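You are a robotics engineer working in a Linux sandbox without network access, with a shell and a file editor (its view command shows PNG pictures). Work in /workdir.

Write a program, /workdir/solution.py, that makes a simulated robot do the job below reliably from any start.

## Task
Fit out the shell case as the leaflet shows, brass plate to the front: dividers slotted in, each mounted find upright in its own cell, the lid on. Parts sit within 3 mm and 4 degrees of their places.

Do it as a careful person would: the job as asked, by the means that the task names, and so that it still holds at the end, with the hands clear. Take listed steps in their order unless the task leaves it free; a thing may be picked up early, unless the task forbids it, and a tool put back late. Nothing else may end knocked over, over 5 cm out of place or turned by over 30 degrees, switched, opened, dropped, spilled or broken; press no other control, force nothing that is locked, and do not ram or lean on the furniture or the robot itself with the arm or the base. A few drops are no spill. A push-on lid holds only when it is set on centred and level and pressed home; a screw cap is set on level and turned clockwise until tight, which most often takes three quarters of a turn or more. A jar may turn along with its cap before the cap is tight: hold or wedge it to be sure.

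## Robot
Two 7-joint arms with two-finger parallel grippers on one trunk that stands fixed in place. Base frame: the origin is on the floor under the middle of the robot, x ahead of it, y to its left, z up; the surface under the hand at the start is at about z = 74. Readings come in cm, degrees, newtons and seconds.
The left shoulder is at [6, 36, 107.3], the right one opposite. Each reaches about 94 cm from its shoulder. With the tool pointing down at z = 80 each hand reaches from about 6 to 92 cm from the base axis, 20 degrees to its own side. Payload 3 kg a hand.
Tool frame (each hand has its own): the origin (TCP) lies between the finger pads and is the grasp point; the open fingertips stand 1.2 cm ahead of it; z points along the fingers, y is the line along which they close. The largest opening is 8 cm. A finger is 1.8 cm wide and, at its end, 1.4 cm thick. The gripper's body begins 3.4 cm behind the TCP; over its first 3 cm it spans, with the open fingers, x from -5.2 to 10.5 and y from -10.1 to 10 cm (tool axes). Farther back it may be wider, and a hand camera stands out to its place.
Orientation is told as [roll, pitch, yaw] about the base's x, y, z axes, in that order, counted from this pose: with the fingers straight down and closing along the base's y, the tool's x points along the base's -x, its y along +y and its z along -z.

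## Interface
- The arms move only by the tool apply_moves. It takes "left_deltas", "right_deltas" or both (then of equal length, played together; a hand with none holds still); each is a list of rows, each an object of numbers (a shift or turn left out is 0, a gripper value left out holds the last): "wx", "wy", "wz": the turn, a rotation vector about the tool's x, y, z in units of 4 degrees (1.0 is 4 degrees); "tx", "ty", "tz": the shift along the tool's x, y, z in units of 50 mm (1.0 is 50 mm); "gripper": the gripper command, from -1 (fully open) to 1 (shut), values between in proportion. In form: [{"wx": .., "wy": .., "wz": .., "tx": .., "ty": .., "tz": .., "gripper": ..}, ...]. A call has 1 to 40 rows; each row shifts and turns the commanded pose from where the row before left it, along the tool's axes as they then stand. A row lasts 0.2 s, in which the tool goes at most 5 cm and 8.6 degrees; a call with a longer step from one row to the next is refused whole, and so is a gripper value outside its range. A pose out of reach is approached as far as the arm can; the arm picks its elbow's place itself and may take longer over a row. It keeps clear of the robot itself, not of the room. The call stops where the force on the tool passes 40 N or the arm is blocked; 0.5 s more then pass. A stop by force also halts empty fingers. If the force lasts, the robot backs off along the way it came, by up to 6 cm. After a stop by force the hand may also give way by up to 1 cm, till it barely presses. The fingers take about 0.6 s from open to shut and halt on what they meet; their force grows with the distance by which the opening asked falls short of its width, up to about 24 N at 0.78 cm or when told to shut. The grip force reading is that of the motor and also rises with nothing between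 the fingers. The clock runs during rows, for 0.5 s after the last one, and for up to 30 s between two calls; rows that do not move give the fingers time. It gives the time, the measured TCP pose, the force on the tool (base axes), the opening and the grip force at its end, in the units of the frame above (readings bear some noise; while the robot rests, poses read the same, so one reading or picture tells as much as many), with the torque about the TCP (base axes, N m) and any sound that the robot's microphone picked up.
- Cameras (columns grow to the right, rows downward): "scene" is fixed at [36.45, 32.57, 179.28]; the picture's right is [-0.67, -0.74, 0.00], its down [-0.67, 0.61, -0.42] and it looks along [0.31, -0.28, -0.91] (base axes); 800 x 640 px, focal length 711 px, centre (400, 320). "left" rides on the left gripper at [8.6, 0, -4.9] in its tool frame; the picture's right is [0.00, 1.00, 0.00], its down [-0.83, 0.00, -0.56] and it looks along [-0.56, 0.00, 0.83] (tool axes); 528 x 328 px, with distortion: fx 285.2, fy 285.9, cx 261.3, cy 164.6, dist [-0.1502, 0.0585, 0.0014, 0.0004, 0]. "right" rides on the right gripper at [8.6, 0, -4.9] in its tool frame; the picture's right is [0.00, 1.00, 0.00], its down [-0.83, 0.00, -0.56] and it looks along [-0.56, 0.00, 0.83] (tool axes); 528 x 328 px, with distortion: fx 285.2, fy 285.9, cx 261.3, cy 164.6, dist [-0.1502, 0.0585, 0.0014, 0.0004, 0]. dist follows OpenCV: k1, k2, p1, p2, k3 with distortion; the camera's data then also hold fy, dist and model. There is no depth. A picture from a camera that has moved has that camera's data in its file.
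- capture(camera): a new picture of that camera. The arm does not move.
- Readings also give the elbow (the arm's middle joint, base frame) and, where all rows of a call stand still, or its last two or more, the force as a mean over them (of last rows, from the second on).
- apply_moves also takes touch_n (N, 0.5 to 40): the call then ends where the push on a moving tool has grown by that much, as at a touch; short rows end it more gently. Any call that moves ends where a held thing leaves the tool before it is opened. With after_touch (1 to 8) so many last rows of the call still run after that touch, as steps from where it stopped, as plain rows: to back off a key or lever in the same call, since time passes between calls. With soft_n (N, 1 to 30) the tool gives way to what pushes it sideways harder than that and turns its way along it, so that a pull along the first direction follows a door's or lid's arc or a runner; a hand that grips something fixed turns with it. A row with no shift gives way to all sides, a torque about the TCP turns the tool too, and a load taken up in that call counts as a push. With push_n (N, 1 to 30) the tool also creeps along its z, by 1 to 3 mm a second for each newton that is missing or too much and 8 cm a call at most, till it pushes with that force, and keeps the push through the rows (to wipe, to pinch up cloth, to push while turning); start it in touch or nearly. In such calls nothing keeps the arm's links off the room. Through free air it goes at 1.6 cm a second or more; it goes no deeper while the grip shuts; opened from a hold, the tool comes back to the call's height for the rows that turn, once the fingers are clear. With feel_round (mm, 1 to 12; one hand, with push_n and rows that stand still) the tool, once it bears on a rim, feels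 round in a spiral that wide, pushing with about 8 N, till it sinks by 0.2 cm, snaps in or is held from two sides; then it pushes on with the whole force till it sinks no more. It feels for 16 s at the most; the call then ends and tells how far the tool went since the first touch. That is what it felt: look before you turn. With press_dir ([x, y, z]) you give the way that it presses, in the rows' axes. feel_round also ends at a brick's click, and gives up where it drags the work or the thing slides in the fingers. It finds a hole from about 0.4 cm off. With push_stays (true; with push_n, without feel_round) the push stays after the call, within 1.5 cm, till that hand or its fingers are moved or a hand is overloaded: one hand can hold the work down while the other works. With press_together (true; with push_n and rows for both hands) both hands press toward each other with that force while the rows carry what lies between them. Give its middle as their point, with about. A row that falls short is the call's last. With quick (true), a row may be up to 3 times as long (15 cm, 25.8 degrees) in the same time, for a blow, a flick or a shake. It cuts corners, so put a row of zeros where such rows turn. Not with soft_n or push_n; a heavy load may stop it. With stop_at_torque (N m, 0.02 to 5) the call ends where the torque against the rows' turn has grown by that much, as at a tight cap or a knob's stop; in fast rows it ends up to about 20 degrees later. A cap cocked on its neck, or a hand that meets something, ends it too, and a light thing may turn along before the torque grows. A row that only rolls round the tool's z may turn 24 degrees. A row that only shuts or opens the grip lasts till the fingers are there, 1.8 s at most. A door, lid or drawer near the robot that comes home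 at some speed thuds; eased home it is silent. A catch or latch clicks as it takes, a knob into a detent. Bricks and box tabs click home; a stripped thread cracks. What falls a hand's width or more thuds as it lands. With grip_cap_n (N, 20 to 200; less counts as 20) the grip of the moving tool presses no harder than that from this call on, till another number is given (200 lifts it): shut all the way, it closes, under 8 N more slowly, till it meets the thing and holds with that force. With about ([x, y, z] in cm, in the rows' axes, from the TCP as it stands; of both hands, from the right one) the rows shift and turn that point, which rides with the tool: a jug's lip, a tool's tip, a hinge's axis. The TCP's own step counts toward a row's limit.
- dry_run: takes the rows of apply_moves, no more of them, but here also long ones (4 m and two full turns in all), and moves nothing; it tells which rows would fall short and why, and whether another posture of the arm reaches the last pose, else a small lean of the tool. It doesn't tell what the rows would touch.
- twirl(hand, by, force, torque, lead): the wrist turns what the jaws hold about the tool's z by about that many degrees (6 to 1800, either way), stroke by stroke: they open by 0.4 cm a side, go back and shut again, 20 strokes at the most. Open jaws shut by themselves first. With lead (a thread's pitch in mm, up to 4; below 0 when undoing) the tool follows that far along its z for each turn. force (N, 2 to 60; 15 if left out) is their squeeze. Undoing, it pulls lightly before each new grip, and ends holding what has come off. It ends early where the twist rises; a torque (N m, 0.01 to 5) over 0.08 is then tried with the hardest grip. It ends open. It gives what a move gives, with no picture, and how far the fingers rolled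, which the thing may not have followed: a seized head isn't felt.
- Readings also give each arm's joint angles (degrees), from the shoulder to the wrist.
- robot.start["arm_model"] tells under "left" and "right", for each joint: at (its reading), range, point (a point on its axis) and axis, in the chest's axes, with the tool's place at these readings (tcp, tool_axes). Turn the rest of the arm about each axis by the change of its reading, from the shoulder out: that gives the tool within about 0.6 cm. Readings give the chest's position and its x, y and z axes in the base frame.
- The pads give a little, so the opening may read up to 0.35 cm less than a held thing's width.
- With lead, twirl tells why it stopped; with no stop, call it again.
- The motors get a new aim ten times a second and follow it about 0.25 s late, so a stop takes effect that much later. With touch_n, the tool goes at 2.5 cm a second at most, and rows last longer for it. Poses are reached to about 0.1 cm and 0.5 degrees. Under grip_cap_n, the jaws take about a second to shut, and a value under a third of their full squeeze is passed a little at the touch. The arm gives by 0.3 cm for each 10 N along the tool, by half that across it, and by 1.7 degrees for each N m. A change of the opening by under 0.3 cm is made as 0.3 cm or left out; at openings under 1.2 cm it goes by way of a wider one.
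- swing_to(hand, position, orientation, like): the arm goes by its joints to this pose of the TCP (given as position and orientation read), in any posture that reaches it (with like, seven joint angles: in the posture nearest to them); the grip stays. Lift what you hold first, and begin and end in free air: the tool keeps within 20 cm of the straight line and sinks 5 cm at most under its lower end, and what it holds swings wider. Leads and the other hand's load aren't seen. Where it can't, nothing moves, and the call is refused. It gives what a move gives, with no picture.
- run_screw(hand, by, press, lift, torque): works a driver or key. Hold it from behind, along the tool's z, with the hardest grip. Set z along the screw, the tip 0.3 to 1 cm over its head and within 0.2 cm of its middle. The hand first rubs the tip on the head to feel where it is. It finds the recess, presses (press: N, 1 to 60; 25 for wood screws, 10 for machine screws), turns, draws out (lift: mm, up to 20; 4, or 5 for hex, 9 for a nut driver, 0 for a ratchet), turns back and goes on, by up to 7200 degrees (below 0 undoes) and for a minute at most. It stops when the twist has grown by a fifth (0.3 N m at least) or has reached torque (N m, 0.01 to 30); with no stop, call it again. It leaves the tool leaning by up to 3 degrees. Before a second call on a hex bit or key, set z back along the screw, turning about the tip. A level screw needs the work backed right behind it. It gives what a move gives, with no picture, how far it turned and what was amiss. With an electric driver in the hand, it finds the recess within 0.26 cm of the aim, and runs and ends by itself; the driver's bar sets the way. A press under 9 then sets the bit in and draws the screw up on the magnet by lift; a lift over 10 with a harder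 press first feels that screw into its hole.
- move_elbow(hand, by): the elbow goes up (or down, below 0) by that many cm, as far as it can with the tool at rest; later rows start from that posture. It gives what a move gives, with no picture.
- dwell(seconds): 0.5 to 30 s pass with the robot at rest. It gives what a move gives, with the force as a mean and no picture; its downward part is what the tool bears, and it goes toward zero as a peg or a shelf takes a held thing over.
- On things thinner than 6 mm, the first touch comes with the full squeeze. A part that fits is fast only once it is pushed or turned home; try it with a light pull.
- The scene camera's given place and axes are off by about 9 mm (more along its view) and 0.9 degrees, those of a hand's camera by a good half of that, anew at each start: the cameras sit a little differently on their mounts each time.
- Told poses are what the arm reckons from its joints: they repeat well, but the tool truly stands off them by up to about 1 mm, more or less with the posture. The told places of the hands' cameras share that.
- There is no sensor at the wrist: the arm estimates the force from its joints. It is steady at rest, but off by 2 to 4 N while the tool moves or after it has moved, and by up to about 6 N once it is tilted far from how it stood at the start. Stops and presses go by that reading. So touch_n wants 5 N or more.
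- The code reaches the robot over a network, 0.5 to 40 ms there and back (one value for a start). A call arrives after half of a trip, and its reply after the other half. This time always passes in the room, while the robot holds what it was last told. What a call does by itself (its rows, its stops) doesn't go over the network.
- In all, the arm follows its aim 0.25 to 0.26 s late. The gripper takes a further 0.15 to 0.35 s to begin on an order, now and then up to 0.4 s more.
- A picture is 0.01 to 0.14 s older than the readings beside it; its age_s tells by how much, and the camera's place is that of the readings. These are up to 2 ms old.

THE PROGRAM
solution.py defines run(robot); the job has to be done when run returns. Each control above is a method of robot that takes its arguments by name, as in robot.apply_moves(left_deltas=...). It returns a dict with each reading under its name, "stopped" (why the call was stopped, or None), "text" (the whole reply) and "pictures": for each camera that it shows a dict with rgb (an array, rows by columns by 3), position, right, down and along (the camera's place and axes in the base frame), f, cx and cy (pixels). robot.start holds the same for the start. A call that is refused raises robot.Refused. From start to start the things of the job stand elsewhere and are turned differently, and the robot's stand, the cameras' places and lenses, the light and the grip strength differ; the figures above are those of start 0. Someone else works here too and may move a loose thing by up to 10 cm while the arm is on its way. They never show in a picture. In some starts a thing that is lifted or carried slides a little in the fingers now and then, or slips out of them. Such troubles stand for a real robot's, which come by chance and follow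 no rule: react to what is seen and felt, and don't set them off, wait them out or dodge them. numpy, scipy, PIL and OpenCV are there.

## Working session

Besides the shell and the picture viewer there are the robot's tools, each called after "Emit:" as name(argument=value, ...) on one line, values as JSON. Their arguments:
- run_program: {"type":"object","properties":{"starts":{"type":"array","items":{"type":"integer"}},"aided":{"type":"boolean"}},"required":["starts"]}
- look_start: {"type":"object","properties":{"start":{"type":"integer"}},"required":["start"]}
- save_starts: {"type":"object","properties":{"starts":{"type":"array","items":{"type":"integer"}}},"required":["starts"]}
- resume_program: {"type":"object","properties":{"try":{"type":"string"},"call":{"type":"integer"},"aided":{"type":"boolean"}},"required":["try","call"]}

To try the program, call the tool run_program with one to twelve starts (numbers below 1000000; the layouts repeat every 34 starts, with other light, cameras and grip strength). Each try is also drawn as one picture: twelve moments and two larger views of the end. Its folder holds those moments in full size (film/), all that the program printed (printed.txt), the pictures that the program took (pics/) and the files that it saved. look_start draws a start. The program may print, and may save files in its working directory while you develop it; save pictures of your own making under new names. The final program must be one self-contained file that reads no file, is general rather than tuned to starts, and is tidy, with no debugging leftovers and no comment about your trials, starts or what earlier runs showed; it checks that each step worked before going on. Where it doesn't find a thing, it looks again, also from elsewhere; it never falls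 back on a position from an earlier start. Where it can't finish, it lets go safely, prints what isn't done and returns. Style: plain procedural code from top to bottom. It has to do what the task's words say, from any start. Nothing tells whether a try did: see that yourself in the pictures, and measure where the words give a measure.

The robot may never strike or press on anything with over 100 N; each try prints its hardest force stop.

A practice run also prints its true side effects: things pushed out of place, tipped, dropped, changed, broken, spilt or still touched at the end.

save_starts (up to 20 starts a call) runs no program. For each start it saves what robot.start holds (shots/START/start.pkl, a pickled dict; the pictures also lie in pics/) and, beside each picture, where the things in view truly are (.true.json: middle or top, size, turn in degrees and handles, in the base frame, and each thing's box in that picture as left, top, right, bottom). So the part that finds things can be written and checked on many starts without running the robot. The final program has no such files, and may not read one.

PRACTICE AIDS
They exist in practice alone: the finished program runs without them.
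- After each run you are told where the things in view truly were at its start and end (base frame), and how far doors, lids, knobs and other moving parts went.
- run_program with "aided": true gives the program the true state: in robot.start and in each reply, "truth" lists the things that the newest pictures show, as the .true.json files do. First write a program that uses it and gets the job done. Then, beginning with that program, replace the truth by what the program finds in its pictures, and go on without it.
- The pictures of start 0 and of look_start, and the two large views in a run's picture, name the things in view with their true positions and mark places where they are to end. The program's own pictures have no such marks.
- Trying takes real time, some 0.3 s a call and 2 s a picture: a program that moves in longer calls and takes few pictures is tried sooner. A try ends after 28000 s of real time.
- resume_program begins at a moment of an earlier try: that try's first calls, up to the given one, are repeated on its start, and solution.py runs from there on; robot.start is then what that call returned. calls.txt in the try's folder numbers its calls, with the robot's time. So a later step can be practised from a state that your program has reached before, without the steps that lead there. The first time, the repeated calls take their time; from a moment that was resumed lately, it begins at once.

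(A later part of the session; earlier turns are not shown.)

```bash
cd /workdir; cat src/d_vision.py src/e_parts.py
```

```text
# ---------------------------------------------------------------- cameras

def tints(colours):
    """Shares of red, green and blue."""
    return (colours + 4) / (colours.sum(-1, keepdims=True) + 12)


def warmth(colours):
    return tints(colours) @ np.float32([1, 0, -1])


def view_of(picture, camera, tool=None, gap=MAX_GAP):
    axes = np.array([picture["right"], picture["down"], picture["along"]], float).T
    told = world["skew"][camera] @ pose_of(picture["position"], Rotation.from_matrix(axes).as_matrix())
    if tool is not None:
        told[:3, 3] = carried(tool, CAMERA_PLACE)
    return {"camera": camera, "told": told, "pose": nudged(told, world["mount"][camera]),
            "image": picture["rgb"].astype(np.float32) * world["gains"][camera],
            "focal": np.array([picture["f"], picture.get("fy", picture["f"])], float),
            "centre": np.array([picture["cx"], picture["cy"]], float),
            "dist": np.array(picture.get("dist", np.zeros(5)), float), "tool": tool, "gap": gap}


def look(camera):
    picture = world["robot"].capture(camera=camera)["pictures"][camera]
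    if camera == "scene":
        return view_of(picture, camera)
    return view_of(picture, camera, tool_now(camera), reading(camera, "finger_gap"))


def project(view, points, camera_pose=None):
    """Pixels of points; those behind or far beside the camera land outside the picture."""
    local = carried(inverse(view["pose"] if camera_pose is None else camera_pose), points)
    depth = np.maximum(local[..., 2], 0.01)
    x, y = np.clip(local[..., 0] / depth, -1.5, 1.5), np.clip(local[..., 1] / depth, -1.5, 1.5)
    k1, k2, p1, p2, k3 = view["dist"]
    r2 = x * x + y * y
    radial = 1 + r2 * (k1 + r2 * (k2 + r2 * k3))
    bent = np.stack([x * radial + 2 * p1 * x * y + p2 * (r2 + 2 * x * x),
                     y * radial + p1 * (r2 + 2 * y * y) + 2 * p2 * x * y], -1)
    return bent * view["focal"] + view["centre"]


def sample(image, pixels):
    """The image's values at an array of pixels, rows by columns by 2."""
    if not pixels.size:
        return np.zeros(pixels.shape[:2] + image.shape[2:], np.float32)
    return cv2.remap(image, pixels.astype(np.float32), None, cv2.INTER_LINEAR, borderMode=cv2.BORDER_REPLICATE)


def open_pixels(view):
    """Mask of the pixels that the hand's own fingers do not cover."""
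    if "open" not in view:
        mask = np.ones(view["image"].shape[:2], np.uint8)
        if view["tool"] is not None:
            for side in (-1, 1):
                for low, high in (((-0.1, 1.55, 1.35), (-0.1, 1.55, -0.7)), ((-0.1, 1.55, -0.6), (0.6, 2.8, -3.0))):
                    corners = [(x, side * (view["gap"] / 2 + y), z)
                               for x in (-1.1, 1.1) for inner, outer, z in (low, high) for y in (inner, outer)]
                    pixels = project(view, carried(view["tool"], corners))
                    cv2.fillConvexPoly(mask, cv2.convexHull(pixels.astype(np.int32)), 0)
        mask[:3], mask[-3:], mask[:, :3], mask[:, -3:] = 0, 0, 0, 0
        view["open"] = cv2.erode(mask, np.ones((5, 5), np.uint8)).astype(np.float32)
    return view["open"]


def in_sight(view, pixels):
    return sample(open_pixels(view), pixels.reshape(-1, 1, 2) if pixels.ndim == 2 else pixels).reshape(pixels.shape[:-1]) > 0.9


def plane_points(pose, half, grain):
    """A grid on the pose's xy plane: rows follow its y, columns its x."""
    xs, ys = (np.arange(-round(h / grain), round(h / grain) + 1) * grain for h in half)
    x, y = np.meshgrid(xs, ys)
    return carried(pose, np.stack([x, y, 0 * x], -1))


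def top_view(view, points):
    """The colours at a grid of points, and which of them are in sight."""
    pixels = project(view, points)
    return sample(view["image"], pixels), in_sight(view, pixels)


def looking_at(target, distance, yaw=0.0, lean=0.0):
    """The tool pose whose camera has the target in the middle of its picture."""
    pose = tool_pose(target, yaw, lean)
    return pose @ pose_of(-CAMERA_PLACE - distance * CAMERA_AXIS)


# ---------------------------------------------------------------- fitting outlines

def edge(points, along, outward, colour):
    """Outline samples: point, direction, outward direction, and the colour that rises outward."""
    points = np.atleast_2d(points)
    return np.hstack([points] + [np.broadcast_to(v, (len(points), np.shape(v)[-1])) for v in (along, outward, colour)])


def straight_edge(middle, along, half, outward, colour, spacing=0.4):
    steps = np.linspace(-half, half, max(2, int(2 * half / spacing) + 1))
    return edge(np.asarray(middle, float) + np.outer(steps, along), along, outward, colour)


def hidden(points, eye, boxes):
    """Which points lie behind one of the boxes, each a pose of its middle and half sizes."""
    behind = np.zeros(len(points), bool)
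    for pose, half in boxes:
        start, end = carried(inverse(pose), eye), carried(inverse(pose), points)
        with np.errstate(divide="ignore", invalid="ignore"):
            low, high = ((side * (np.array(half) - 0.03) - start) / (end - start) for side in (-1, 1))
        enter, leave = np.minimum(low, high).max(1), np.maximum(low, high).min(1)
        behind |= (enter < leave) & (enter < 1) & (leave > 0)
    return behind


def find_edges(view, pose, outline, width):
    """Seeks each outline sample in the picture, across its edge and within width pixels."""
    edges = outline(carried(inverse(pose), view["pose"][:3, 3]))
    edges = edges[~hidden(carried(pose, edges[:, :3]), view["pose"][:3, 3], view.get("screens", []))]
    points = edges[:, :3]
    pixels, ahead, outside = (project(view, carried(pose, points + 0.02 * v)) for v in (0, edges[:, 3:6], edges[:, 6:9]))
    along = unit(ahead - pixels)
    normals = along[:, ::-1] * (-1, 1)
    normals *= np.where(((outside - pixels) * normals).sum(1) < 0, -1, 1)[:, None]
    keep = in_sight(view, pixels)
    edges, pixels, along, normals = edges[keep], pixels[keep], along[keep], normals[keep]
    if not keep.any():
        return {"points": points[:0], "pixels": pixels, "normals": normals, "found": keep[:0]}
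    steps = np.arange(-width - 2, width + 2.01, 0.25)
    line = pixels[:, None] + steps[:, None] * normals[:, None]
    colours = sum(sample(view["image"], line + k * along[:, None]) for k in (-1.5, -0.5, 0.5, 1.5)) / 4
    slopes = 4 * ndimage.gaussian_filter1d(np.dstack([colours, 400 * warmth(colours)]), 3, axis=1, order=1)
    weights = edges[:, None, 9:]
    rise = np.where(weights.any(-1), (slopes * weights).sum(-1), 0.6 * np.linalg.norm(slopes, axis=-1)) * in_sight(view, line)
    peak = (rise[:, 8:-8] >= rise[:, 7:-9]) & (rise[:, 8:-8] > rise[:, 9:-7])
    best = (rise[:, 8:-8] * peak * (1 - 0.5 * (steps[8:-8] / width) ** 2)).argmax(1) + 8
    rows = np.arange(len(best))
    before, top, after = (rise[rows, best + k] for k in (-1, 0, 1))
    offset = steps[best] + 0.125 * np.clip((before - after) / np.minimum(before - 2 * top + after, -1e-6), -2, 2)
    return {"points": edges[:, :3], "pixels": pixels + offset[:, None] * normals, "normals": normals,
            "found": (top > 2.5) & peak[rows, best - 8]}


def fit_outline(views, pose, outline, spread, widths=(12, 6, 3, 2), mount_spread=None, slack=0.0):
    """Moves a part's pose till its outline lies on the pictures' edges.

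    spread tells how far each of the six freedoms may be off. With mount_spread the camera's
    place on its hand is fitted too. Gives the pose, the share of the outline in sight that was
    matched, and how uncertain each freedom remains.
    """
    camera = views[0]["camera"]
    spread = np.r_[spread, np.zeros(6) if mount_spread is None else mount_spread]
    free = np.flatnonzero(spread)
    values = np.zeros(12)

    def misses(values):
        moved = nudged(pose, values[:6])
        return np.concatenate([
            ((project(view, carried(moved, seen["points"]), nudged(view["told"], mount + values[6:]))
              - seen["pixels"]) * seen["normals"]).sum(1) for view, seen in zip(views, sought)])

    mount = world["mount"][camera]
    for width in widths:
        for view in views:
            view["pose"] = nudged(view["told"], mount + values[6:])
        sought = [find_edges(view, nudged(pose, values[:6]), outline, width) for view in views]
        found = np.concatenate([seen["found"] for seen in sought])
        if found.sum() < 8:
            return pose, 0.0, spread[:6]
        miss = misses(values)
        slopes = np.stack([(misses(values + 0.01 * np.eye(12)[k]) - miss) / 0.01 for k in free], 1)
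        change = np.zeros(len(free))
        for scale in np.geomspace(width, max(0.5, width / 6), 8):
            weight = found / (1 + ((miss + slopes @ change) / scale) ** 2) ** 2
            normal = slopes.T @ (weight[:, None] * slopes) + np.diag(spread[free] ** -2)
            change = -np.linalg.solve(normal, slopes.T @ (weight * miss) + values[free] / spread[free] ** 2)
        values[free] += change
    world["mount"][camera] = mount + values[6:]
    doubt = np.zeros(12)
    doubt[free] = np.sqrt(np.diag(np.linalg.inv(normal)))
    return nudged(pose, values[:6]), np.mean(found & (np.abs(misses(values)) < max(1.2, slack))), doubt[:6]


# ---------------------------------------------------------------- the parts' outlines

# Weights of red, green, blue and warmth that rise across an edge.
LESS_TEAL = (1.0, 0.0, -1.0, 0.0)
MORE_TEAL = (-1.0, 0.0, 1.0, 0.0)
WARMER = (0.0, 0.0, 0.0, 1.0)
GREENER = (-0.5, 1.0, -0.5, 0.0)
LESS_BLUE = (0.0, 0.0, -1.0, 0.0)
BRIGHTER = (0.4, 0.4, 0.2, 0.0)
DARKER = (-0.3, -0.5, -0.3, 0.0)
ANY_CHANGE = (0.0, 0.0, 0.0, 0.0)
ON_TABLE = (0, 0, 3, 2, 2, 0)


def walls():
    """For each wall of an upright box: its axis, its outward direction and its direction."""
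    return [(k, side * np.eye(3)[k], np.eye(3)[1 - k]) for k in (0, 1) for side in (-1, 1)]


def box_outline(eye, half, bottom, top, colour, spacing=0.4):
    """The silhouette of an upright box as seen from the eye."""
    edges = []
    for k, outward, along in walls():
        facing = eye @ outward > half[k]
        edges.append(straight_edge(outward * half[k] + UP * (bottom if facing else top), along,
                                   max(half[1 - k] - 0.4, 0.4 * half[1 - k]), outward, colour, spacing))
        for side in (-1, 1):
            if facing and side * eye @ along < half[1 - k]:
                corner = outward * half[k] + side * along * half[1 - k] + UP * (top + bottom) / 2
                edges.append(straight_edge(corner, UP, 0.35 * (top - bottom), side * along, colour, 0.3))
    return np.vstack(edges)


def slab_outline(eye, half):
    """The silhouette of a bright box round the origin, from whichever side it is seen."""
    edges = []
    for k, first, second in product(range(3), (-1, 1), (-1, 1)):
        along, one, other = np.roll(np.eye(3), -k, 0) * np.array([[1], [first], [second]])
        if (eye @ one > half @ np.abs(one)) != (eye @ other > half @ np.abs(other)):
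            edges.append(straight_edge((one + other) * half, along, half[k] - 0.12, one + other, DARKER, 0.3))
    return np.vstack(edges)


def sighted_at(points, eye, height):
    """Where the lines from the eye to the points pass a height."""
    return points + (eye - points) * ((height - points[:, 2]) / (eye[2] - points[:, 2]))[:, None]


def inside_case(edges, eye):
    """Those edges that the eye sees through the case's opening."""
    at_rim = sighted_at(edges[:, :3], eye, CASE_HEIGHT)
    return edges[(edges[:, 2] >= CASE_HEIGHT) | (np.abs(at_rim[:, :2]) < np.array(CASE_INSIDE) - 0.15).all(1)]


def case_outline(eye):
    """The case's silhouette, and the border of what shows of its floor between the slots."""
    inner = []
    for k, outward, along in walls():
        base = outward * CASE_INSIDE[k] + UP * (CASE_HEIGHT if eye @ outward > CASE_INSIDE[k] else CASE_FLOOR + 0.02)
        inner += [straight_edge(base + along * cell * CELL_PITCH[1 - k], along, CELL_PITCH[1 - k] / 2 - 0.7, -outward, LESS_TEAL)
                  for cell in (-1, 0, 1)]
    return np.vstack([box_outline(eye, CASE_HALF, 0, CASE_HEIGHT, LESS_TEAL), inside_case(np.vstack(inner), eye)])


def empty_case_outline(eye):
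    """The case with the labels on its floor."""
    labels = [straight_edge(np.array([row * CELL_PITCH[0] + LABEL_AHEAD, column * CELL_PITCH[1], CASE_FLOOR])
                            + outward * LABEL_HALF[k], along, LABEL_HALF[1 - k] - 0.25, outward, LESS_BLUE, 0.7)
              for k, outward, along in walls() for row in (-1, 0, 1) for column in (-1, 0, 1)]
    return np.vstack([case_outline(eye), inside_case(np.vstack(labels), eye)])


def grid_outline(eye):
    """The edges of the tops of the four dividers in the case."""
    return np.vstack([straight_edge(outward * (CELL_PITCH[k] + side * DIVIDER_THICK) / 2 + UP * (CASE_FLOOR + DIVIDER_HEIGHT),
                                    along, CASE_INSIDE[1 - k] - 1, side * outward, DARKER)
                      for k, outward, along in walls() for side in (-1, 1)])


def lid_outline(eye, bottom=LID_LIP, top=LID_TOP):
    inside = np.array(CASE_HALF) - LID_FRAME
    inner = [straight_edge(outward * inside[k] + UP * top, along, inside[1 - k] - 0.5, -outward,
                           LESS_TEAL if eye @ outward > inside[k] else DARKER) for k, outward, along in walls()]
    return np.vstack([box_outline(eye, CASE_HALF, bottom, top, LESS_TEAL), *inner])


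def shut_case_outline(eye):
    return lid_outline(eye, 0, CASE_HEIGHT - LID_LIP + LID_TOP)


def board_outline(eye):
    return box_outline(eye, BOARD_HALF, 0, BOARD_THICK, WARMER, 0.8)


def divider_outline(kind):
    return lambda eye: box_outline(eye, (DIVIDER_THICK / 2, DIVIDER_LENGTH[kind] / 2), 0, DIVIDER_HEIGHT, WARMER, 0.3)


def end_outline(kind, colour):
    """The silhouette of a divider toward its -y end, as seen from above that end."""
    across, along, _ = np.eye(3)
    end, half = -DIVIDER_LENGTH[kind] / 2, DIVIDER_THICK / 2

    def outline(eye):
        sides = [straight_edge((side * half, end + 3, 0 if side * eye[0] > half else DIVIDER_HEIGHT),
                               along, 2.8, side * across, LESS_BLUE, 0.12) for side in (-1, 1)]
        return np.vstack([straight_edge((0, end, 0), across, 0.12, -along, colour, 0.015), *sides])
    return outline


def finger_outline(eye):
    """The ends and backs of the open fingers' dark pads, in tool axes."""
    _, along, ahead = np.eye(3)
    return np.vstack([edges for side in (-1, 1) for edges in (
        straight_edge((FINGER_HALF, side * (MAX_GAP / 2 + PAD_THICK), 0.2), ahead, 0.55, side * along, BRIGHTER, 0.1),
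        straight_edge((FINGER_HALF, side * (MAX_GAP / 2 + 0.55), PAD_END), along, 0.3, ahead, BRIGHTER, 0.06))])


def mount_outline(eye):
    """The silhouette of a find's dark mount."""
    angles = np.radians(np.arange(0, 360, 7.5))
    outward = np.stack([np.cos(angles), np.sin(angles), 0 * angles], 1)
    facing = outward @ eye - MOUNT_RADIUS
    rim = (MOUNT_RADIUS - 0.02) * outward + np.where(facing > 0, 0, MOUNT_HEIGHT)[:, None] * UP
    return edge(rim, np.cross(UP, outward), outward, BRIGHTER)


def round_outline(name):
    """What shows of a find however it is turned: its mount, or the scallop that hides the mount."""
    if "scallop" not in name:
        return mount_outline
    outward = unit(mount_outline(UP)[:, :3] * (1, 1, 0))
    return lambda eye: edge(1.8 * outward + RIM_HEIGHT * UP, np.cross(UP, outward), outward, GREENER)


def shell_corners(name):
    """The corners of a shell's rim, anticlockwise."""
    kind = name.split()[-1]
    corners = np.array(SHELL_RIM[kind if kind in HINGE else name])
    if kind in HINGE:
        corners = np.vstack([corners[:-1], corners[:0:-1] * (1, -1)])
    if name in FIVEFOLD:
        corners = np.vstack([corners @ turned(UP * 72 * k)[:2, :2].T for k in range(5)])
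    return np.c_[corners, np.full(len(corners), RIM_HEIGHT)]


def beyond_rim(name, places):
    """How far places, given as x + iy, lie outside a shell's rim, counted from its middle."""
    corners = shell_corners(name) @ (1, 1j, 0)
    rim = np.linspace(corners, np.roll(corners, -1), 8, endpoint=False).ravel()
    return np.abs(places) - np.interp(np.angle(places), np.angle(rim), np.abs(rim), period=2 * np.pi)


def shell_outline(name):
    corners = shell_corners(name)
    colour = GREENER if "scallop" in name else DARKER
    rim = [straight_edge((a + b) / 2, unit(b - a), 0.35 * np.linalg.norm(b - a), np.cross(unit(b - a), UP), colour, 0.1)
           for a, b in zip(corners, np.roll(corners, -1, 0))]
    return lambda eye: np.vstack(rim)


def find_outline(name):
    """A find as seen from above: the shell's rim, and the mount where it shows beyond that."""
    corners, rim = shell_corners(name)[:, :2].astype(np.float32), shell_outline(name)

    def outline(eye):
        mount = mount_outline(eye)
        level = sighted_at(mount[:, :3], eye, RIM_HEIGHT)
        inside = [cv2.pointPolygonTest(corners, (x, y), True) for x, y, _ in level.tolist()]
        return np.vstack([rim(eye), mount[np.array(inside) < -0.12]])
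    return outline


def ring_colours(view, pose, height, radii):
    """The colours on rings round a find's middle at every half degree, and their places as x + iy."""
    places = np.outer(radii, np.exp(1j * np.radians(np.arange(0, 360, 0.5))))
    points = np.stack([places.real, places.imag, np.full(places.shape, height)], -1)
    return top_view(view, carried(pose, points))[0], places


def shell_turn(view, name, pose):
    """By about how much a find is turned against the given pose, from a view from above."""
    kind = name.split()[-1]
    if kind in HINGE:
        radii = np.arange(0.5, 1.35, 0.025)
        colours, places = ring_colours(view, pose, 1.7, radii)
        shade = ndimage.gaussian_filter(np.log(colours.sum(-1) + 1), (1, 3), mode=("nearest", "wrap"))
        slope = np.gradient(shade, radii, axis=0) + 1j * np.gradient(shade, np.radians(0.5), axis=1) / radii[:, None]
        seen = -slope ** 2 / (np.abs(slope) ** 2 + np.median(np.abs(slope)) ** 2)
        ribs = (places - HINGE[kind]) / places
        expected = (ribs / np.abs(ribs)) ** 2 * (np.abs(places - HINGE[kind]) > 0.7)
    elif name == "white sand dollar":
        colours, places = ring_colours(view, pose, 1.8, np.arange(0.4, 1.0, 0.025))
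        seen = ndimage.grey_closing(colours.sum(-1), (1, 31), mode="wrap") - colours.sum(-1)
        expected = np.cos(5 * (np.angle(places) - np.radians(PETAL_ANGLE)))
    else:
        colours, places = ring_colours(view, pose, RIM_HEIGHT, np.arange(0.3, 1.8, 0.025))
        low, high = np.percentile(colours.max(-1), (12, 88))
        seen = np.clip(4 * (colours.max(-1) - low) / (high - low) - 0.8, 0, 1)
        expected = beyond_rim(name, places) < 0
    match = np.fft.ifft(np.fft.fft(seen) * np.fft.fft(expected).conj()).real.sum(0)
    return wrapped(0.5 * match.argmax(), 72 if name in FIVEFOLD else 360)


def fit_find(view, name, pose, outline):
    """A find's pose from a view from above, and the share of its outline that was matched."""
    for widths in ((5, 3), (3, 2, 1.5)):
        pose = nudged(pose, (0, 0, shell_turn(view, name, pose), 0, 0, 0))
        pose, share, _ = fit_outline([view], pose, outline, (0, 0, 4 * ("dollar" not in name), 1, 1, 0.05), widths)
    return pose, share
```

```bash
cd /workdir; cat src/f_survey.py src/dbg.py
```

```text
# ---------------------------------------------------------------- searching the table

WORK_MIDDLE, WORK_HALF = (70.0, 0.0), (30.0, 66.0)


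def table_map(view, height, grain):
    """The work area at this height as seen from above: points, colours, and what is in sight."""
    points = plane_points(flat_pose((*WORK_MIDDLE, height)), WORK_HALF, grain)
    return (points, *top_view(view, points))


def is_teal(colours):
    red, green, blue = np.moveaxis(tints(colours), -1, 0)
    return (blue - red > 0.05) & (green - red > 0.05) & (np.abs(blue - green) < 0.09)


def brassiness(colours):
    return np.exp(-((tints(colours) - BRASS) ** 2).sum(-1) / 0.035 ** 2)


def pattern_scores(values, grain, half, patterns, yaws):
    """For each point of a map, how well it matches all patterns of (x, y) at best, and at which yaw."""
    local = plane_points(np.eye(4), (half, half), grain)
    best, best_yaw = np.full(values.shape, -np.inf), np.zeros(values.shape)
    for yaw in yaws:
        x, y, _ = np.moveaxis(local @ turned(UP * yaw), -1, 0)
        score = np.min([cv2.filter2D(values.astype(np.float32), -1, pattern.astype(np.float32),
                                     borderType=cv2.BORDER_CONSTANT) for pattern in patterns(x, y)], 0)
        best_yaw[score > best], best = yaw, np.maximum(score, best)
    return best, best_yaw


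def evenly(mask):
    return mask / mask.sum()


def peaks(scores, points, least, spacing, count):
    """Indices of the highest scores that lie apart from each other."""
    scores, found = scores.copy(), []
    while len(found) < count and scores.max() > least:
        found.append(np.unravel_index(scores.argmax(), scores.shape))
        scores[np.linalg.norm(points - points[found[-1]], axis=-1) < spacing] = -np.inf
    return found


def frame_pattern(x, y):
    beyond = np.maximum(np.abs(x) - CASE_HALF[0], np.abs(y) - CASE_HALF[1])
    return [evenly((beyond < 0.2) & (beyond > -1.8)) - evenly((beyond < -4) | ((beyond > 1.5) & (beyond < 2.5)))]


def spot_knob(view, lid, within):
    """The lid's pose moved level to where the view shows its knob, and how much like brass that looks."""
    knob = flat_pose(carried(lid, UP * (KNOB_TOP - 0.7)))
    points = plane_points(knob, (within + 2, within + 2), 0.15)
    colours, seen = top_view(view, points)
    scores = ndimage.gaussian_filter(brassiness(colours) * seen, 0.4 / 0.15)
    scores[beyond_edge(knob, (within, within), points) > 0] = -1
    return shifted(lid, points.reshape(-1, 3)[scores.argmax()] - knob[:3, 3]), scores.max()


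def spot_frames(view):
    """Rough poses, but for quarter turns, of the teal frames in a view: "case", and "lid" with its knob."""
    points, colours, seen = table_map(view, TABLE + 2.3, 0.4)
    scores, yaws = pattern_scores(is_teal(colours) & seen, 0.4, 19, frame_pattern, range(-90, 90, 3))
    frames = {}
    for index in peaks(scores, points, 0.45, 15, 2):
        pose = flat_pose((*points[index][:2], TABLE), wrapped(yaws[index], 90))
        frames.setdefault("lid" if spot_knob(view, at_height(pose, TABLE + BOARD_THICK), 4)[1] > 0.4 else "case", pose)
    return frames


def spot_finds(view):
    """Rough poses of the finds that a view shows, by name."""
    points, colours, seen = table_map(view, TABLE + 2.2, 0.2)
    plain = seen & ~is_teal(colours)
    if plain.sum() < 100:
        return {}
    value = colours.max(-1)
    level = np.percentile(value[plain], 60)
    dark = np.clip((0.57 - value / level) / 0.15, 0, 1) * plain
    radius = np.linalg.norm(plane_points(np.eye(4), (3.2, 3.2), 0.2), axis=-1)

    def mean(values, inner, outer):
        return cv2.filter2D(values.astype(np.float32), -1, evenly((radius >= inner) & (radius < outer)))

    shell = mean(colours * (1.02 - dark)[..., None], 0, 1) / mean(1.02 - dark, 0, 1)[..., None]
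    looks = np.dstack([tints(shell), shell.max(-1) / level, mean(dark, 1.1, 2.1), mean(dark, 2.6, 3.1)])
    misses = [(looks - FIND_LOOKS[name]) / LOOKS_SPREAD / (1.7 if "glass" in name else 1) for name in FINDS]
    likeness = np.dstack([-np.minimum(miss ** 2, LOOKS_MOST).sum(-1) for miss in misses])
    likeness[mean(seen, 0, 1.7) < 0.95] = -99
    likeness[likeness < likeness.max(-1, keepdims=True) - 3] = -99
    found = {}
    for name, scores in zip(FINDS, np.moveaxis(likeness, -1, 0)):
        for index in peaks(scores, points, -13, 3, 3):
            pose = flat_pose((*points[index][:2], TABLE + BOARD_THICK))
            width = pixels_for(view, pose, 1.2)
            pose, share, _ = fit_outline([view], pose, round_outline(name), (0, 0, 0, 1, 1, 0),
                                         (width, width / 2, width / 4 + 2), slack=width / (3 if "scallop" in name else 6))
            score = scores[np.linalg.norm((points - pose[:3, 3])[..., :2], axis=-1) < 0.35].max(initial=-99)
            view.setdefault("dbg", []).append((name, pose, share, score, 0)); view["looks"] = looks, points
            if share + score / 50 > 0.55:
                found[name] = pose
                break
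    return found


def pixels_for(view, pose, length):
    return length * view["focal"][0] / np.linalg.norm(pose[:3, 3] - view["pose"][:3, 3])


def greyness(colours, warmest):
    return np.clip((warmest - warmth(colours)) / 0.04, 0, 1) * (warmth(colours) > 0)


def divider_patterns(kind):
    def patterns(x, y):
        beyond = np.abs(y) - DIVIDER_LENGTH[kind] / 2
        line, ends = (np.abs(x) < 0.35) & (beyond < 0), (np.abs(x) < 0.35) & (np.abs(beyond - 1.2) < 0.9)
        return [evenly(line) - 0.7 * evenly((beyond < 0) & (np.abs(x - side) < 0.3)) - 0.3 * evenly(ends)
                for side in (-2.4, 2.4)]
    return patterns


def spot_dividers(view, kind, hand):
    """Poses of the dividers of a kind that stand upright on a hand's side of the case, the nearest first."""
    points, colours, seen = table_map(view, TABLE + 2.4, 0.25)
    grey = np.where(seen, greyness(colours, 0.125) - 0.5, 0)
    matches = {each: pattern_scores(grey, 0.25, 14, divider_patterns(each), np.arange(-90, 90, 2.0))
               for each in DIVIDER_LENGTH}
    scores, yaws = matches[kind]
    best = np.max([match[0] for match in matches.values()], 0)
    tried, found = [], []
    for index in peaks(best, points, 0.75, 3.5, 14):
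        pose = flat_pose((*points[index][:2], TABLE + BOARD_THICK), yaws[index])
        if any(abs((inverse(other) @ pose)[0, 3]) < 2.5 and apart(other, pose)[0] < 15 for other in tried):
            continue
        tried.append(pose)
        width = pixels_for(view, pose, 1.2)
        pose, share, _ = fit_outline([view], pose, divider_outline(kind), (0, 0, 2, 1, 1, 0), (width, width / 2, 3, 2), slack=2.2)
        if scores[index] == best[index] and share > 0.65 and SIDE[hand] * (pose - world["case"])[1, 3] > CASE_HALF[1]:
            found.append(pose)
    return sorted(found, key=lambda pose: pose[0, 3])


def grey_view(view, grey_boxes, screens):
    """The view bright where it shows a divider's grey, and blind to the boxes round other grey things."""
    red, green, blue = np.moveaxis(tints(cv2.GaussianBlur(view["image"], (0, 0), 0.7)), -1, 0)
    grey = np.min([(0.1 - red + blue) / 0.02, (red - blue) / 0.02, (0.028 - green + (red + blue) / 2) / 0.008], 0)
    mask = open_pixels(view).copy()
    for pose, half in grey_boxes:
        pixels = project(view, carried(pose, np.array(list(product((-1, 1), repeat=3))) * np.add(half, 0.12)))
        cv2.fillConvexPoly(mask, cv2.convexHull(pixels.round().astype(np.int32)), 0)
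    return dict(view, image=np.dstack([50 + 50 * np.clip(grey, -1, 1)] * 3), open=mask, screens=screens)


def grey_votes(views, points):
    """For a grid of points, how many of the grey views show grey there and how many something else."""
    votes = np.zeros((2, *points.shape[:2]))
    for view in views:
        colours, seen = top_view(view, points)
        seen &= ~hidden(points.reshape(-1, 3), view["pose"][:3, 3], view["screens"]).reshape(seen.shape)
        votes += seen * np.array([colours[..., 0] / 100, 1 - colours[..., 0] / 100])
    return votes


def grey_bars(views, kind, point):
    """Rough poses of the middles of grey bars, as long as a divider, that the grey views show near a point."""
    ground, heights = plane_points(flat_pose((*point[:2], TABLE)), (21, 21), 0.3), np.arange(0.2, 8, 0.4)
    votes = np.array([grey_votes(views, ground + UP * height) for height in heights])
    grey = np.clip(votes[:, 0] / 2 - 2 * votes[:, 1], 0, 1.5)
    scores, yaws = pattern_scores(np.minimum(grey.max(0), 1) ** 2, 0.3, 13.5, divider_patterns(kind), np.arange(-90, 90, 2.0))
    bars = []
    for index in peaks(scores, ground, 0.25, 3, 3):
        pose = flat_pose(ground[index], yaws[index])
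        across, along, _ = np.moveaxis(carried(inverse(pose), ground), -1, 0)
        level, *cell = np.nonzero((grey > 0.7) & (np.abs(across) < 1.5) & (np.abs(along) < DIVIDER_LENGTH[kind] / 2))
        if len(level) > 50:
            slope, height = np.polyfit(along[tuple(cell)], heights[level], 1)
            bars.append(nudged(pose, (np.degrees(np.arctan(slope)), 0, 0, np.median(across[tuple(cell)]), 0, height)))
    return bars


def notch_contrast(views, kind, pose):
    """How much the places where a divider has its notches differ from its face beside them."""
    aside, height = NOTCHES[kind]
    contrast = 0.0
    for view, side in product(views, (-1, 1)):
        eye = unit(carried(inverse(pose), view["pose"][:3, 3]))
        face = pose @ pose_of((np.sign(eye[0]) * DIVIDER_THICK / 2, side * aside, height), turned((90, 0, 0)) @ turned((0, 90, 0)))
        colours, seen = top_view(view, plane_points(face, (1.2, 0.3), 0.1))
        line = np.log(colours + 4).mean(0)
        contrast += seen.all() * abs(eye[0]) * np.linalg.norm(line - np.median(line, 0), axis=1)[8:-8].max()
    return contrast


def fit_grey_slab(greys, half, guess, spread, widths):
    """Fits a box to the grey views; gives how well it then explains them, and the pose of its middle."""
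    middle, share, _ = fit_outline(greys, guess, lambda eye: slab_outline(eye, half), spread, widths)
    grey, other = grey_votes(greys, plane_points(nudged(middle, (0, 90, 0, 0, 0, 0)), half[:0:-1] - 0.2, 0.2)).mean((1, 2))
    print("   bar", ps(guess), ps(middle), "share %.2f grey %.2f other %.2f" % (share, grey, other))
    return share * min(grey, 1) + (grey - 3 * other) / 3, middle


def spot_loose_divider(views, slot, point):
    """The pose of a divider that sits in a slot, or stands, lies or leans near a point, if the views show one."""
    kind = slot[0]
    seated, half = divider_box(kind, slot_pose(slot))
    greys = [grey_view(view, grey_things(), obstacles()) for view in views]
    fits = [fit_grey_slab(greys, half, nudged(bar, (0, roll, 0, 0, 0, 0)), (2, 12, 2, 1, 1, 1), (12, 8, 5, 3, 2))
            for bar in grey_bars(greys, kind, point) for roll in range(0, 180, 30)]
    score, seated = fit_grey_slab(greys, half, seated, (0.1, 0.3, 0.1, 0.05, 0.1, 0.05), (3, 2))
    print("   slot %.2f" % score, "best %.2f" % max([fit[0] for fit in fits], default=0))
    if score > 1:
        fits = [fit for fit in fits if apart(fit[1], seated)[0] < 3] + [(score + 0.2, seated)]
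    score, middle = max(fits, key=lambda fit: fit[0], default=(0, seated))
    poses = [nudged(middle, (0, flip, 0, 0, 0, 0)) @ pose_of(-UP * half[2]) for flip in (0, 180)]
    print("   score %.2f" % score, ["%.2f" % notch_contrast(views, kind, pose) for pose in poses])
    return max(poses, key=lambda pose: notch_contrast(views, kind, pose) + 4 * pose[2, 2]) if score > 0.8 else None


# ---- development shim
import pickle as _pk, base64 as _b64, zlib as _zl
_n = [0]; _calls = [0]
class _Counter:
    def __init__(self, robot): self._r = robot
    def __getattr__(self, k):
        f = getattr(self._r, k)
        if not callable(f) or isinstance(f, type): return f
        def g(*a, **kw):
            _calls[0] += 1
            return f(*a, **kw)
        return g
def _keep(): return {k: x for k, x in world.items() if k not in ("robot", "reply")}
def look(camera):
    r = world["robot"].capture(camera=camera)
    picture = r["pictures"][camera]
    v = view_of(picture, camera) if camera == "scene" else view_of(picture, camera, tool_now(camera), reading(camera, "finger_gap"))
    _n[0] += 1
    v["n"] = _n[0]
    world["truth"] = r.get("truth")
    _pk.dump(dict(picture=picture, camera=camera, tool=v["tool"], gap=v["gap"], world=_keep(), time=world["reply"]["time"], call=_calls[0]), open("v%03d.pkl" % _n[0], "wb"))
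    return v
def mark(tag):
    print("MARK", tag, "call", _calls[0], "t=%.0f" % world["reply"]["time"])
    _pk.dump(dict(world=_keep(), call=_calls[0]), open("m_%s.pkl" % tag.replace(" ", "_"), "wb"))
np.set_printoptions(precision=2, suppress=True, linewidth=160)
def ps(T):
    t, y = tilt_and_yaw(T)
    return "[%.2f %.2f %.2f | y %.2f t %.2f %.2f]" % (*T[:3, 3], y, t[0], t[1])
def st(h, tag=""):
    print("  ", tag, h, "t=%.0f" % world["reply"]["time"], ps(tool_now(h) @ pose_of((0, 0, 0), TOOL_DOWN)), "F", reading(h, "wrist_force"), "gap", reading(h, "finger_gap"), reading(h, "grasp_force"), (world["reply"]["stopped"] or "")[:60], [v for k, v in world["reply"].items() if "sound" in k or "heard" in k] or "")
def truths(name, src=None):
    return [t for t in (src or world.get("truth") or []) if name in t["name"]]
def pt(name):
    for t in truths(name): print("      T", t["name"], t["centre"], wrapped(t["yaw"] + 90), t["tilt"])
def begin(robot, state=None):
    world.update(robot=_Counter(robot), reply=robot.start, mount={c: np.zeros(6) for c in ("left", "right", "scene")}, gains={c: np.ones(3, np.float32) for c in ("left", "right", "scene")}, skew={c: np.eye(4) for c in ("left", "right", "scene")},
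                 offset={h: np.eye(4) for h in SIDE}, boards={}, finds={}, holding=None, shut=False, stock={"long":"left","short":"right"}, lid=flat_pose((0,0,0)), placed=[], slotted=[], taken={"long":0,"short":0}, loose={"long":[],"short":[]}, drawn={"case": 0, "left": 0, "right": 0}, tag="")
    world["aim"] = {h: tool_now(h) for h in SIDE}
    if state:
        d = _pk.loads(_zl.decompress(_b64.b64decode(state))); world.update(d["world"]); _calls[0] = d["call"]
_send = send
def send(hand, rows, **options):
    stopped = _send(hand, rows, **options)
    r = world["reply"]
    snd = [str(v) for k, v in r.items() if ("sound" in k or "heard" in k) and v]
    snd += [l[:120] for l in r["text"].splitlines() if any(w in l.lower() for w in ("thud", "sound", "microph", "heard"))]
    if (stopped and "changed by as much" not in stopped) or snd:
        print("EVENT call", _calls[0], "t=%.0f" % r["time"], hand, ps(tool_now(hand) @ pose_of((0, 0, 0), TOOL_DOWN)), "gap", reading(hand, "finger_gap"), (stopped or "")[:150], snd)
    return stopped
_run = run
_slips = [0]
def dbg_slip(hand):
    at = tool_now(hand)[:3, 3]
    world["robot"].dwell(seconds=1); v = look("scene")
    T = sorted(world.get("truth") or [], key=lambda t: np.hypot(*(np.array(t["centre"]) - at)[:2]))
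    T = [t for t in T if "board" not in t["name"] and "shell case" not in t["name"]]
    _slips[0] += 1
    print("EVENT slip", _slips[0], "view", v["n"], at, "; ".join("%s %s y%d t%d" % (t["name"].replace("mounted ", ""), t["centre"], wrapped(t["yaw"] + 90), t["tilt"]) for t in T[:2]))
    mark("slip%d" % _slips[0])
_inject = dict(rng=None, left=0, at=None, held=0.0, p=0.0, span=(0, 20))
_send2 = send
def send(hand, rows, **options):
    """practice only: lets the held part go at a random moment"""
    J = _inject
    if J["rng"] is None or world["holding"] != hand or "gripper" in rows[0]:
        if world["holding"] is None: J["at"] = None
        return _send2(hand, rows, **options)
    if J["at"] is None:
        J["at"] = J["rng"].integers(*J["span"]) if J["left"] > 0 and J["rng"].random() < J["p"] else 10 ** 6
    if J["at"] >= len(rows):
        J["at"] -= len(rows)
        return _send2(hand, rows, **options)
    k = J["at"]; J["left"] -= 1; J["at"] = None
    gap = reading(hand, "finger_gap") + 0.45
    rows = [dict(r) for r in rows[:k + 4]]
    rows[k]["gripper"] = float(1 - 2 * gap / MAX_GAP)
    world["reply"] = world["robot"].apply_moves(**{f"{hand}_deltas": rows + [{"tx": 0.0}] * 4})
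    world["reply"] = world["robot"].apply_moves(**{f"{hand}_deltas": [{"gripper": float(1 - 2 * world["empty gap"] / MAX_GAP)}] * 3})
    print("EVENT injected", hand, ps(tool_now(hand) @ pose_of((0, 0, 0), TOOL_DOWN)), "gap", reading(hand, "finger_gap"))
    if reading(hand, "finger_gap") > world["empty gap"] + 0.15: J["at"] = 10 ** 6
    return "injected"
_send3 = send
_elb = {"left": 52, "right": 52}
def send(hand, rows, **options):
    s = _send3(hand, rows, **options)
    e = SIDE[hand] * reading(hand, "elbow")[1]
    if e > _elb[hand] + 2:
        _elb[hand] = e; print("EVENT elbow", hand, reading(hand, "elbow"), reading(hand, "joint angles"), reading(hand, "position"))
    return s
```

```bash
cd /workdir; cat src/g_looks.py
```

```text
# ---------------------------------------------------------------- looking for things

def look_from(hand, pose):
    """A view from a pose, with empty fingers opened out of its way."""
    travel(hand, pose)
    if world["holding"] != hand and reading(hand, "finger_gap") < MAX_GAP - 0.3:
        set_gap(hand, MAX_GAP)
    return look(hand)


def look_from_afar(hand, point, distance, yaw=0.0, lean=12.0):
    """A view of a point, from as far over it as the arm reaches."""
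    return look_from(hand, within_reach(hand, looking_at(point, distance, yaw, lean), 1.5))


def look_from_above(hand, point):
    """A close view straight down on a point."""
    poses = [tool_pose((*point[:2], TABLE + 15), yaw, 22) @ pose_of(-CAMERA_PLACE) for yaw in range(-180, 180, 15)]
    yaw = tool_angles(hand, world["aim"][hand])[1]
    return look_from(hand, min(poses, key=lambda pose: abs(tool_angles(hand, pose)[1] - yaw)
                               + 1000 * max(0, 2 - spare_reach(hand, pose))))


def table_places(point):
    """Places from which all of the work area is seen, the nearest to a point first."""
    return sorted((np.array([x, y, TABLE]) for x in (60, 80) for y in (-48, -24, -1, 24, 48)),
                  key=lambda place: np.linalg.norm(place - point))


def seek(what, hand, point, spot, distance=34.0):
    """Looks at a point, then round it, then all over the table, till spot(view) finds something."""
    near = [(hand, point + offset) for offset in ((0, 0, 0), (-6, 7, 0), (4, -7, 0))]
    for camera, place in near + [(nearer_hand(place), place) for place in table_places(point)]:
        found = spot(look_from_afar(camera, place, distance))
        if found is not None:
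            return found
    raise Trouble(f"{what} is nowhere to be seen")


def case_in(view, otherwise=None):
    """The case's pose, if the view shows it well."""
    outline = shut_case_outline if world["shut"] else case_outline
    view["screens"] = seated_dividers()
    fits = [fit_outline([view], world["case"], outline, ON_TABLE, (20, 12, 6, 3, 2))]
    if fits[0][1] < 0.7:
        fits += [fit_outline([view], rough, outline, ON_TABLE, (20, 12, 6, 3, 2))
                 for what, rough in spot_frames(view).items() if what == "case" or world["shut"]]
    pose, share, doubt = max(fits, key=lambda fit: fit[1])
    return pose if share > 0.5 and doubt.max() < 0.15 else otherwise


def see_case(hand):
    world["case"] = seek("the case", hand, world["case"][:3, 3] + (-1, 0, 2), case_in, 28)


def check_case(view, outline=case_outline):
    """Brings the case's pose up to date from a close view; tells whether it is about where it was."""
    view["screens"] = view.get("screens", []) + seated_dividers()
    pose, share, _ = fit_outline([view], world["case"], outline, (0, 0, 0.2, 0.1, 0.1, 0), (10, 5, 3, 2))
    print("   check_case", view["n"], ps(inverse(world["case"]) @ pose), round(share, 2))
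    if share < 0.5 or apart(pose, world["case"])[0] > 0.4:
        return False
    world["case"] = pose
    return True


def lid_resting(pose):
    """How the lid lies at this place, on whatever of the case and the boards is under it."""
    local = plane_points(np.eye(4), CASE_HALF, 0.5).reshape(-1, 3)
    points = carried(pose, local)
    supports = [(world["case"], CASE_HALF, CASE_HEIGHT - LID_LIP / 2)] + [(board, BOARD_HALF, BOARD_THICK) for board in world["boards"].values()]
    heights = np.max([(beyond_edge(support, half, points) < 0) * top for support, half, top in supports], 0)
    *slope, height = linprog((0, 0, 1), -(local + UP), -heights, bounds=(None, None)).x
    return nudged(at_height(pose, TABLE + height), (*np.degrees(np.arctan((slope[1], -slope[0]))), 0, 0, 0, 0))


def lid_in(view, otherwise=None):
    """The lid's pose, if the view shows it well."""
    rough = spot_frames(view).get("lid")
    if rough is None:
        return otherwise
    fits = []
    for turn, height in product((0, 90), (BOARD_THICK, CASE_HEIGHT / 2, CASE_HEIGHT)):
        guess = spot_knob(view, rough @ flat_pose(UP * height, turn), 4)[0]
        if height > BOARD_THICK:
            guess = spot_knob(view, lid_resting(guess), 4)[0]
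        free = 0.1 * tilt_of(guess)
        guess = fit_outline([view], guess, lid_outline, (free, free, 3, 0.3, 0.3, free / 5), (20, 12, 6))[0]
        fits.append(fit_outline([view], guess, lid_outline, (0.7 + free, 0.7 + free, 1, 0.3, 0.3, 0.3), (6, 3, 2)))
    pose, share, doubt = max(fits, key=lambda fit: fit[1] - apart(spot_knob(view, fit[0], 3)[0], fit[0])[0] / 3)
    return pose if share > 0.55 and doubt[3:].max() < 0.15 else otherwise


def slot_pose(slot):
    _, place, yaw = slot
    return world["case"] @ flat_pose((*place, CASE_FLOOR), yaw)


def divider_box(kind, pose):
    return (nudged(pose, (0, 0, 0, 0, 0, DIVIDER_HEIGHT / 2)),
            np.array([DIVIDER_THICK, DIVIDER_LENGTH[kind], DIVIDER_HEIGHT]) / 2)


def seated_dividers():
    return [divider_box(slot[0], slot_pose(slot)) for slot in world["slotted"]]


def balance(hand, colours, true_tints):
    """Sets the gains of a hand's camera so that the median of these colours comes out true."""
    gains = world["gains"][hand] * true_tints / np.median(colours.reshape(-1, 3), 0)
    world["gains"][hand] = np.float32(gains / gains.mean())


def sight_fingers(views):
    """Finds how far a hand's fingers stand off where its arm reckons them, from views that show them open."""
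    hand = views[0]["camera"]
    own = [dict(view, told=inverse(view["tool"]) @ view["told"], open=np.ones_like(open_pixels(view))) for view in views]
    offset, share, _ = fit_outline(own, np.eye(4), finger_outline, (0, 0, 0, 0.5, 0.5, 0.5), (14, 6, 3, 2))
    print("   fingers", hand, round(share, 2), offset[:3, 3])
    if share > 0.7 and np.linalg.norm(offset[:3, 3]) < 0.5:
        world["offset"][hand] = offset
        world["aim"][hand] = world["aim"][hand] @ offset
        world["mount"][hand][3:] -= offset[:3, 3] @ own[0]["told"][:3, :3]


def calibrate(hand):
    """Finds how the hand's camera truly sits and how it tints colours, from views of the empty case."""
    turn = -SIDE[hand] * 90
    balance(hand, look_from_afar(hand, world["case"][:3, 3], 34)["image"], WOOD)
    for _ in range(3):
        rough = seek("the case", hand, world["case"][:3, 3], lambda view: spot_frames(view).get("case"))
        views = [look_from_afar(hand, rough[:3, 3] + (x, y, 2), distance, yaw, lean) for x, y, distance, yaw, lean in
                 ((-3, 0, 25, 0, 12), (1, 0, 21, 0, -18), (-5, 0, 16, turn / 3, 0),
                  (0, -turn / 30, 25, turn, 10), (0, 0, 21, turn * 1.4, -15))]
        spread = (0.6, 0.6, 0.6, 0.5, 0.5, 0.5)
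        case = fit_outline(views[:1], rough, case_outline, ON_TABLE, (30, 20, 12, 6))[0]
        case = fit_outline(views, case, case_outline, ON_TABLE, (14, 8, 4), spread)[0]
        world["case"], share, _ = fit_outline(views, case, empty_case_outline, ON_TABLE, (2, 1.5), spread)
        print("calibrate", hand, round(share, 2), world["mount"][hand], ps(world["case"]))
        if share > 0.75:
            sight_fingers(views)
            colours, seen = top_view(views[0], plane_points(shifted(world["case"], UP * CASE_FLOOR), (6, 7), 0.3))
            balance(hand, colours[seen], FELT)
            return world["case"]
        world["mount"][hand] = np.zeros(6)
    raise Trouble("the case cannot be made out")


def match_arms(cases):
    """Makes both arms reckon alike, from where each of them has seen the case."""
    if np.less(apart(*cases.values()), (0.8, 1.2)).all():
        world["case"] = flat_pose(np.mean([case[:3, 3] for case in cases.values()], 0),
                                  np.mean([yaw_of(case) for case in cases.values()]))
        for hand, case in cases.items():
            world["skew"][hand] = world["case"] @ inverse(case)
            world["aim"][hand] = world["skew"][hand] @ world["aim"][hand]


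def beside_case(hand):
    """The middle of the stretch of table on the hand's side of the case."""
    return world["case"][:3, 3] + (0, SIDE[hand] * (CASE_HALF[1] + BOARD_HALF[1] + 4), 0)


def note_finds(view):
    """Notes the loose finds that a view shows, and gives them."""
    seen = {name: pose for name, pose in spot_finds(view).items() if name not in world["placed"]}
    world["finds"].update(seen)
    return seen


def survey(hand):
    """Notes the board on the hand's side of the case, and the loose finds that show round it."""
    def board_in(view):
        note_finds(view)
        world["lid"] = lid_in(view, world["lid"])
        known = [world["boards"][hand]] if hand in world["boards"] else []
        guesses = [nudged(pose, (0, 0, 0, -back, 0, 0)) for pose in known for back in range(4)]
        for kind in DIVIDER_LENGTH:
            pair = spot_dividers(view, kind, hand)
            if len(pair) == 2 and world["stock"].setdefault(kind, hand) == hand and not world["taken"][kind]:
                guesses = [at_height(nudged(pair[0], (0, 0, 0, -HOLDERS_AHEAD[0], 0, 0)), TABLE)]
        fits = [fit_outline([view], guess, board_outline, (0, 0, 0.3, 0.3, 0.3, 0), (8, 4, 2)) for guess in guesses]
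        pose, share, _ = max(fits, key=lambda fit: fit[1], default=(None, 0, None))
        if fits: print("   board", view["n"], ps(guesses[0]), ps(pose), [float(round(fit[1], 2)) for fit in fits])
        return pose if share > 0.3 else None

    middle = world["boards"][hand][:3, 3] if hand in world["boards"] else beside_case(hand)
    world["boards"][hand] = seek(f"the {hand} board", hand, middle + (-4, 0, 0), board_in, 40)


def hand_points(gap):
    """Points on the outside of the fingers, the gripper's body and its camera, in tool axes."""
    finger = [(x, side * (gap / 2 + y), z) for side in (-1, 1) for x in (-0.9, 0, 0.9)
              for y, z in ((0, 1.2), (0.7, 1.2), (1.4, 1.2), (1.4, -0.6), (1.95, -1.5), (2.5, -2.4))]
    body = [(x, y, -3.4) for x in (-2, 2) for y in range(-10, 11, 2)]
    return np.array(finger + body + [(x, y, -4.6) for x in (-5.2, 7.2, 9, 11) for y in (-2.2, 0, 2.2)])


def frame_boxes(pose, width, height):
    """The four bars of a frame of the case's size, as boxes."""
    return [(pose @ pose_of(outward * (CASE_HALF[k] - width / 2) + UP * height / 2),
             np.abs(outward) * width / 2 + along * CASE_HALF[1 - k] + UP * height / 2) for k, outward, along in walls()]


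def holder_rows(kind):
    return [world["boards"][world["stock"][kind]] @ pose_of((ahead, 0, BOARD_THICK)) for ahead in HOLDERS_AHEAD]


def standing_dividers(but):
    """Boxes round the dividers in the case and in their holders, but for the next one of the kind named."""
    return seated_dividers() + [divider_box(kind, row) for kind in world["stock"]
                                for row in holder_rows(kind)[world["taken"][kind] + (kind == but):]]


def obstacles(but=None):
    """Boxes round what stands on the table, but for the finds and the next divider of the kind named."""
    boxes = frame_boxes(world["case"], CASE_HALF[0] - CASE_INSIDE[0], CASE_HEIGHT) + standing_dividers(but)
    boxes += [(world["case"], (*CASE_HALF, CASE_FLOOR)), (world["lid"], (*CASE_HALF, LID_TOP)), (world["lid"], (0.9, 0.9, KNOB_TOP))]
    return boxes + [(row @ pose_of((0, side * HOLDERS_ASIDE, HOLDER_HALF[2])), HOLDER_HALF)
                    for kind in world["stock"] for row in holder_rows(kind) for side in (-1, 1)]


def grey_things():
    """Boxes round what has a divider's grey and a known place."""
    return standing_dividers(None) + [(cell_pose(name) @ pose_of((LABEL_AHEAD, 0, 0)), (*LABEL_HALF, 0)) for name in FINDS]


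def room_round(tool, gap, but=None):
    """How far the open hand at this pose stays from the table's things, but for the one it takes."""
    points = carried(tool, hand_points(gap))
    bodies = [(np.linalg.norm((points - pose[:3, 3])[:, :2], axis=1) - 2.05, TABLE + 3.4)
              for name, pose in world["finds"].items() if name != but]
    bodies += [(beyond_edge(pose, half[:2], points), pose[2, 3] + half[2]) for pose, half in obstacles(but)]
    over_boards = min(np.maximum(beyond_edge(board, BOARD_HALF, points), points[:, 2] - TABLE - BOARD_THICK).min()
                      for board in world["boards"].values())
    if over_boards < 0.1 or points[:, 2].min() < TABLE + 0.1:
        return -1.0
    return min(np.maximum(level, points[:, 2] - top).min() for level, top in bodies)


# ---------------------------------------------------------------- sliding things

def shove(hand, face, shift, gap=7.0):
    """Slides a thing along the x or y axis of a pose on its face, where the fingertips bear; tells how far."""
    way = face[:3, :3] @ unit(np.array(shift, float))
    back = 0.8 + (FINGER_HALF if shift[0] else gap / 2 + FINGER_THICK)
    for lean in np.arange(0, -25, -1.0):
        start = shifted(face @ tool_pose((0, 0, 0), 0, lean) @ pose_of((0, 0, -FINGERTIP)), -back * way)
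        end = shifted(start, (np.linalg.norm(shift) + 0.8) * way)
        if min(spare_reach(hand, pose) for pose in (start, end)) > 0.7:
            break
    set_gap(hand, gap)
    gone = 0.0
    if travel(hand, at_height(start, CLEAR - 2)) and move(hand, shifted(start, UP), step=0.5, touch_n=TOUCH):
        if not creep(hand, start, step=0.5):
            move(hand, shifted(world["aim"][hand], 0.1 * UP))
    if apart(tool_now(hand), start)[0] < 0.5:
        move(hand, shifted(world["aim"][hand], (end - start)[:3, 3]), step=SLIDE_STEP, touch_n=25)
        st(hand, "shoved")
        gone = max((tool_now(hand) - start)[:3, 3] @ way - 0.8, 0)
        move(hand, shifted(world["aim"][hand], -0.8 * way), step=0.4)
    rise(hand, CLEAR)
    return gone


def slide_case(distance):
    """Slides the case by its front wall: away from the robot, or toward it below 0."""
    hand = nearer_hand(world["case"][:3, 3])
    wall = CASE_HALF[0] if distance > 0 else CASE_INSIDE[0]
    for _ in range(3):
        see_case(hand)
        before = world["case"]
        face = nudged(before, (0, 0, 0, -wall, 0, CASE_HEIGHT - 1.5 - (distance > 0)))
        world["case"] = nudged(before, (0, 0, 0, np.sign(distance) * shove(hand, face, (distance, 0, 0)), 0, 0))
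        see_case(hand)
        gone = (world["case"] - before)[0, 3]
        world["drawn"]["case"] -= gone
        print("case slid", ps(world["case"]), world["drawn"])
        if abs(distance) - abs(gone) < 0.5:
            return
        distance -= gone


def slide_board(hand, distance):
    """Pulls a board nearer by its foremost divider, or pushes it back by its front edge."""
    survey(hand)
    before = world["boards"][hand]
    if distance < 0:
        row = next(holder_rows(kind)[world["taken"][kind]] for kind in world["stock"] if world["stock"][kind] == hand)
        gone = -shove(hand, row @ pose_of((DIVIDER_THICK / 2, 0, 1.3)), (distance, 0, 0), 5.0)
    else:
        gone = shove(hand, before @ pose_of((-BOARD_HALF[0], 0, 0.35)), (distance, 0, 0))
    world["boards"][hand] = nudged(before, (0, 0, 0, gone, 0, 0))
    survey(hand)
    world["drawn"][hand] += before[0, 3] - world["boards"][hand][0, 3]
    print("board slid", hand, ps(before), ps(world["boards"][hand]), world["drawn"])
```

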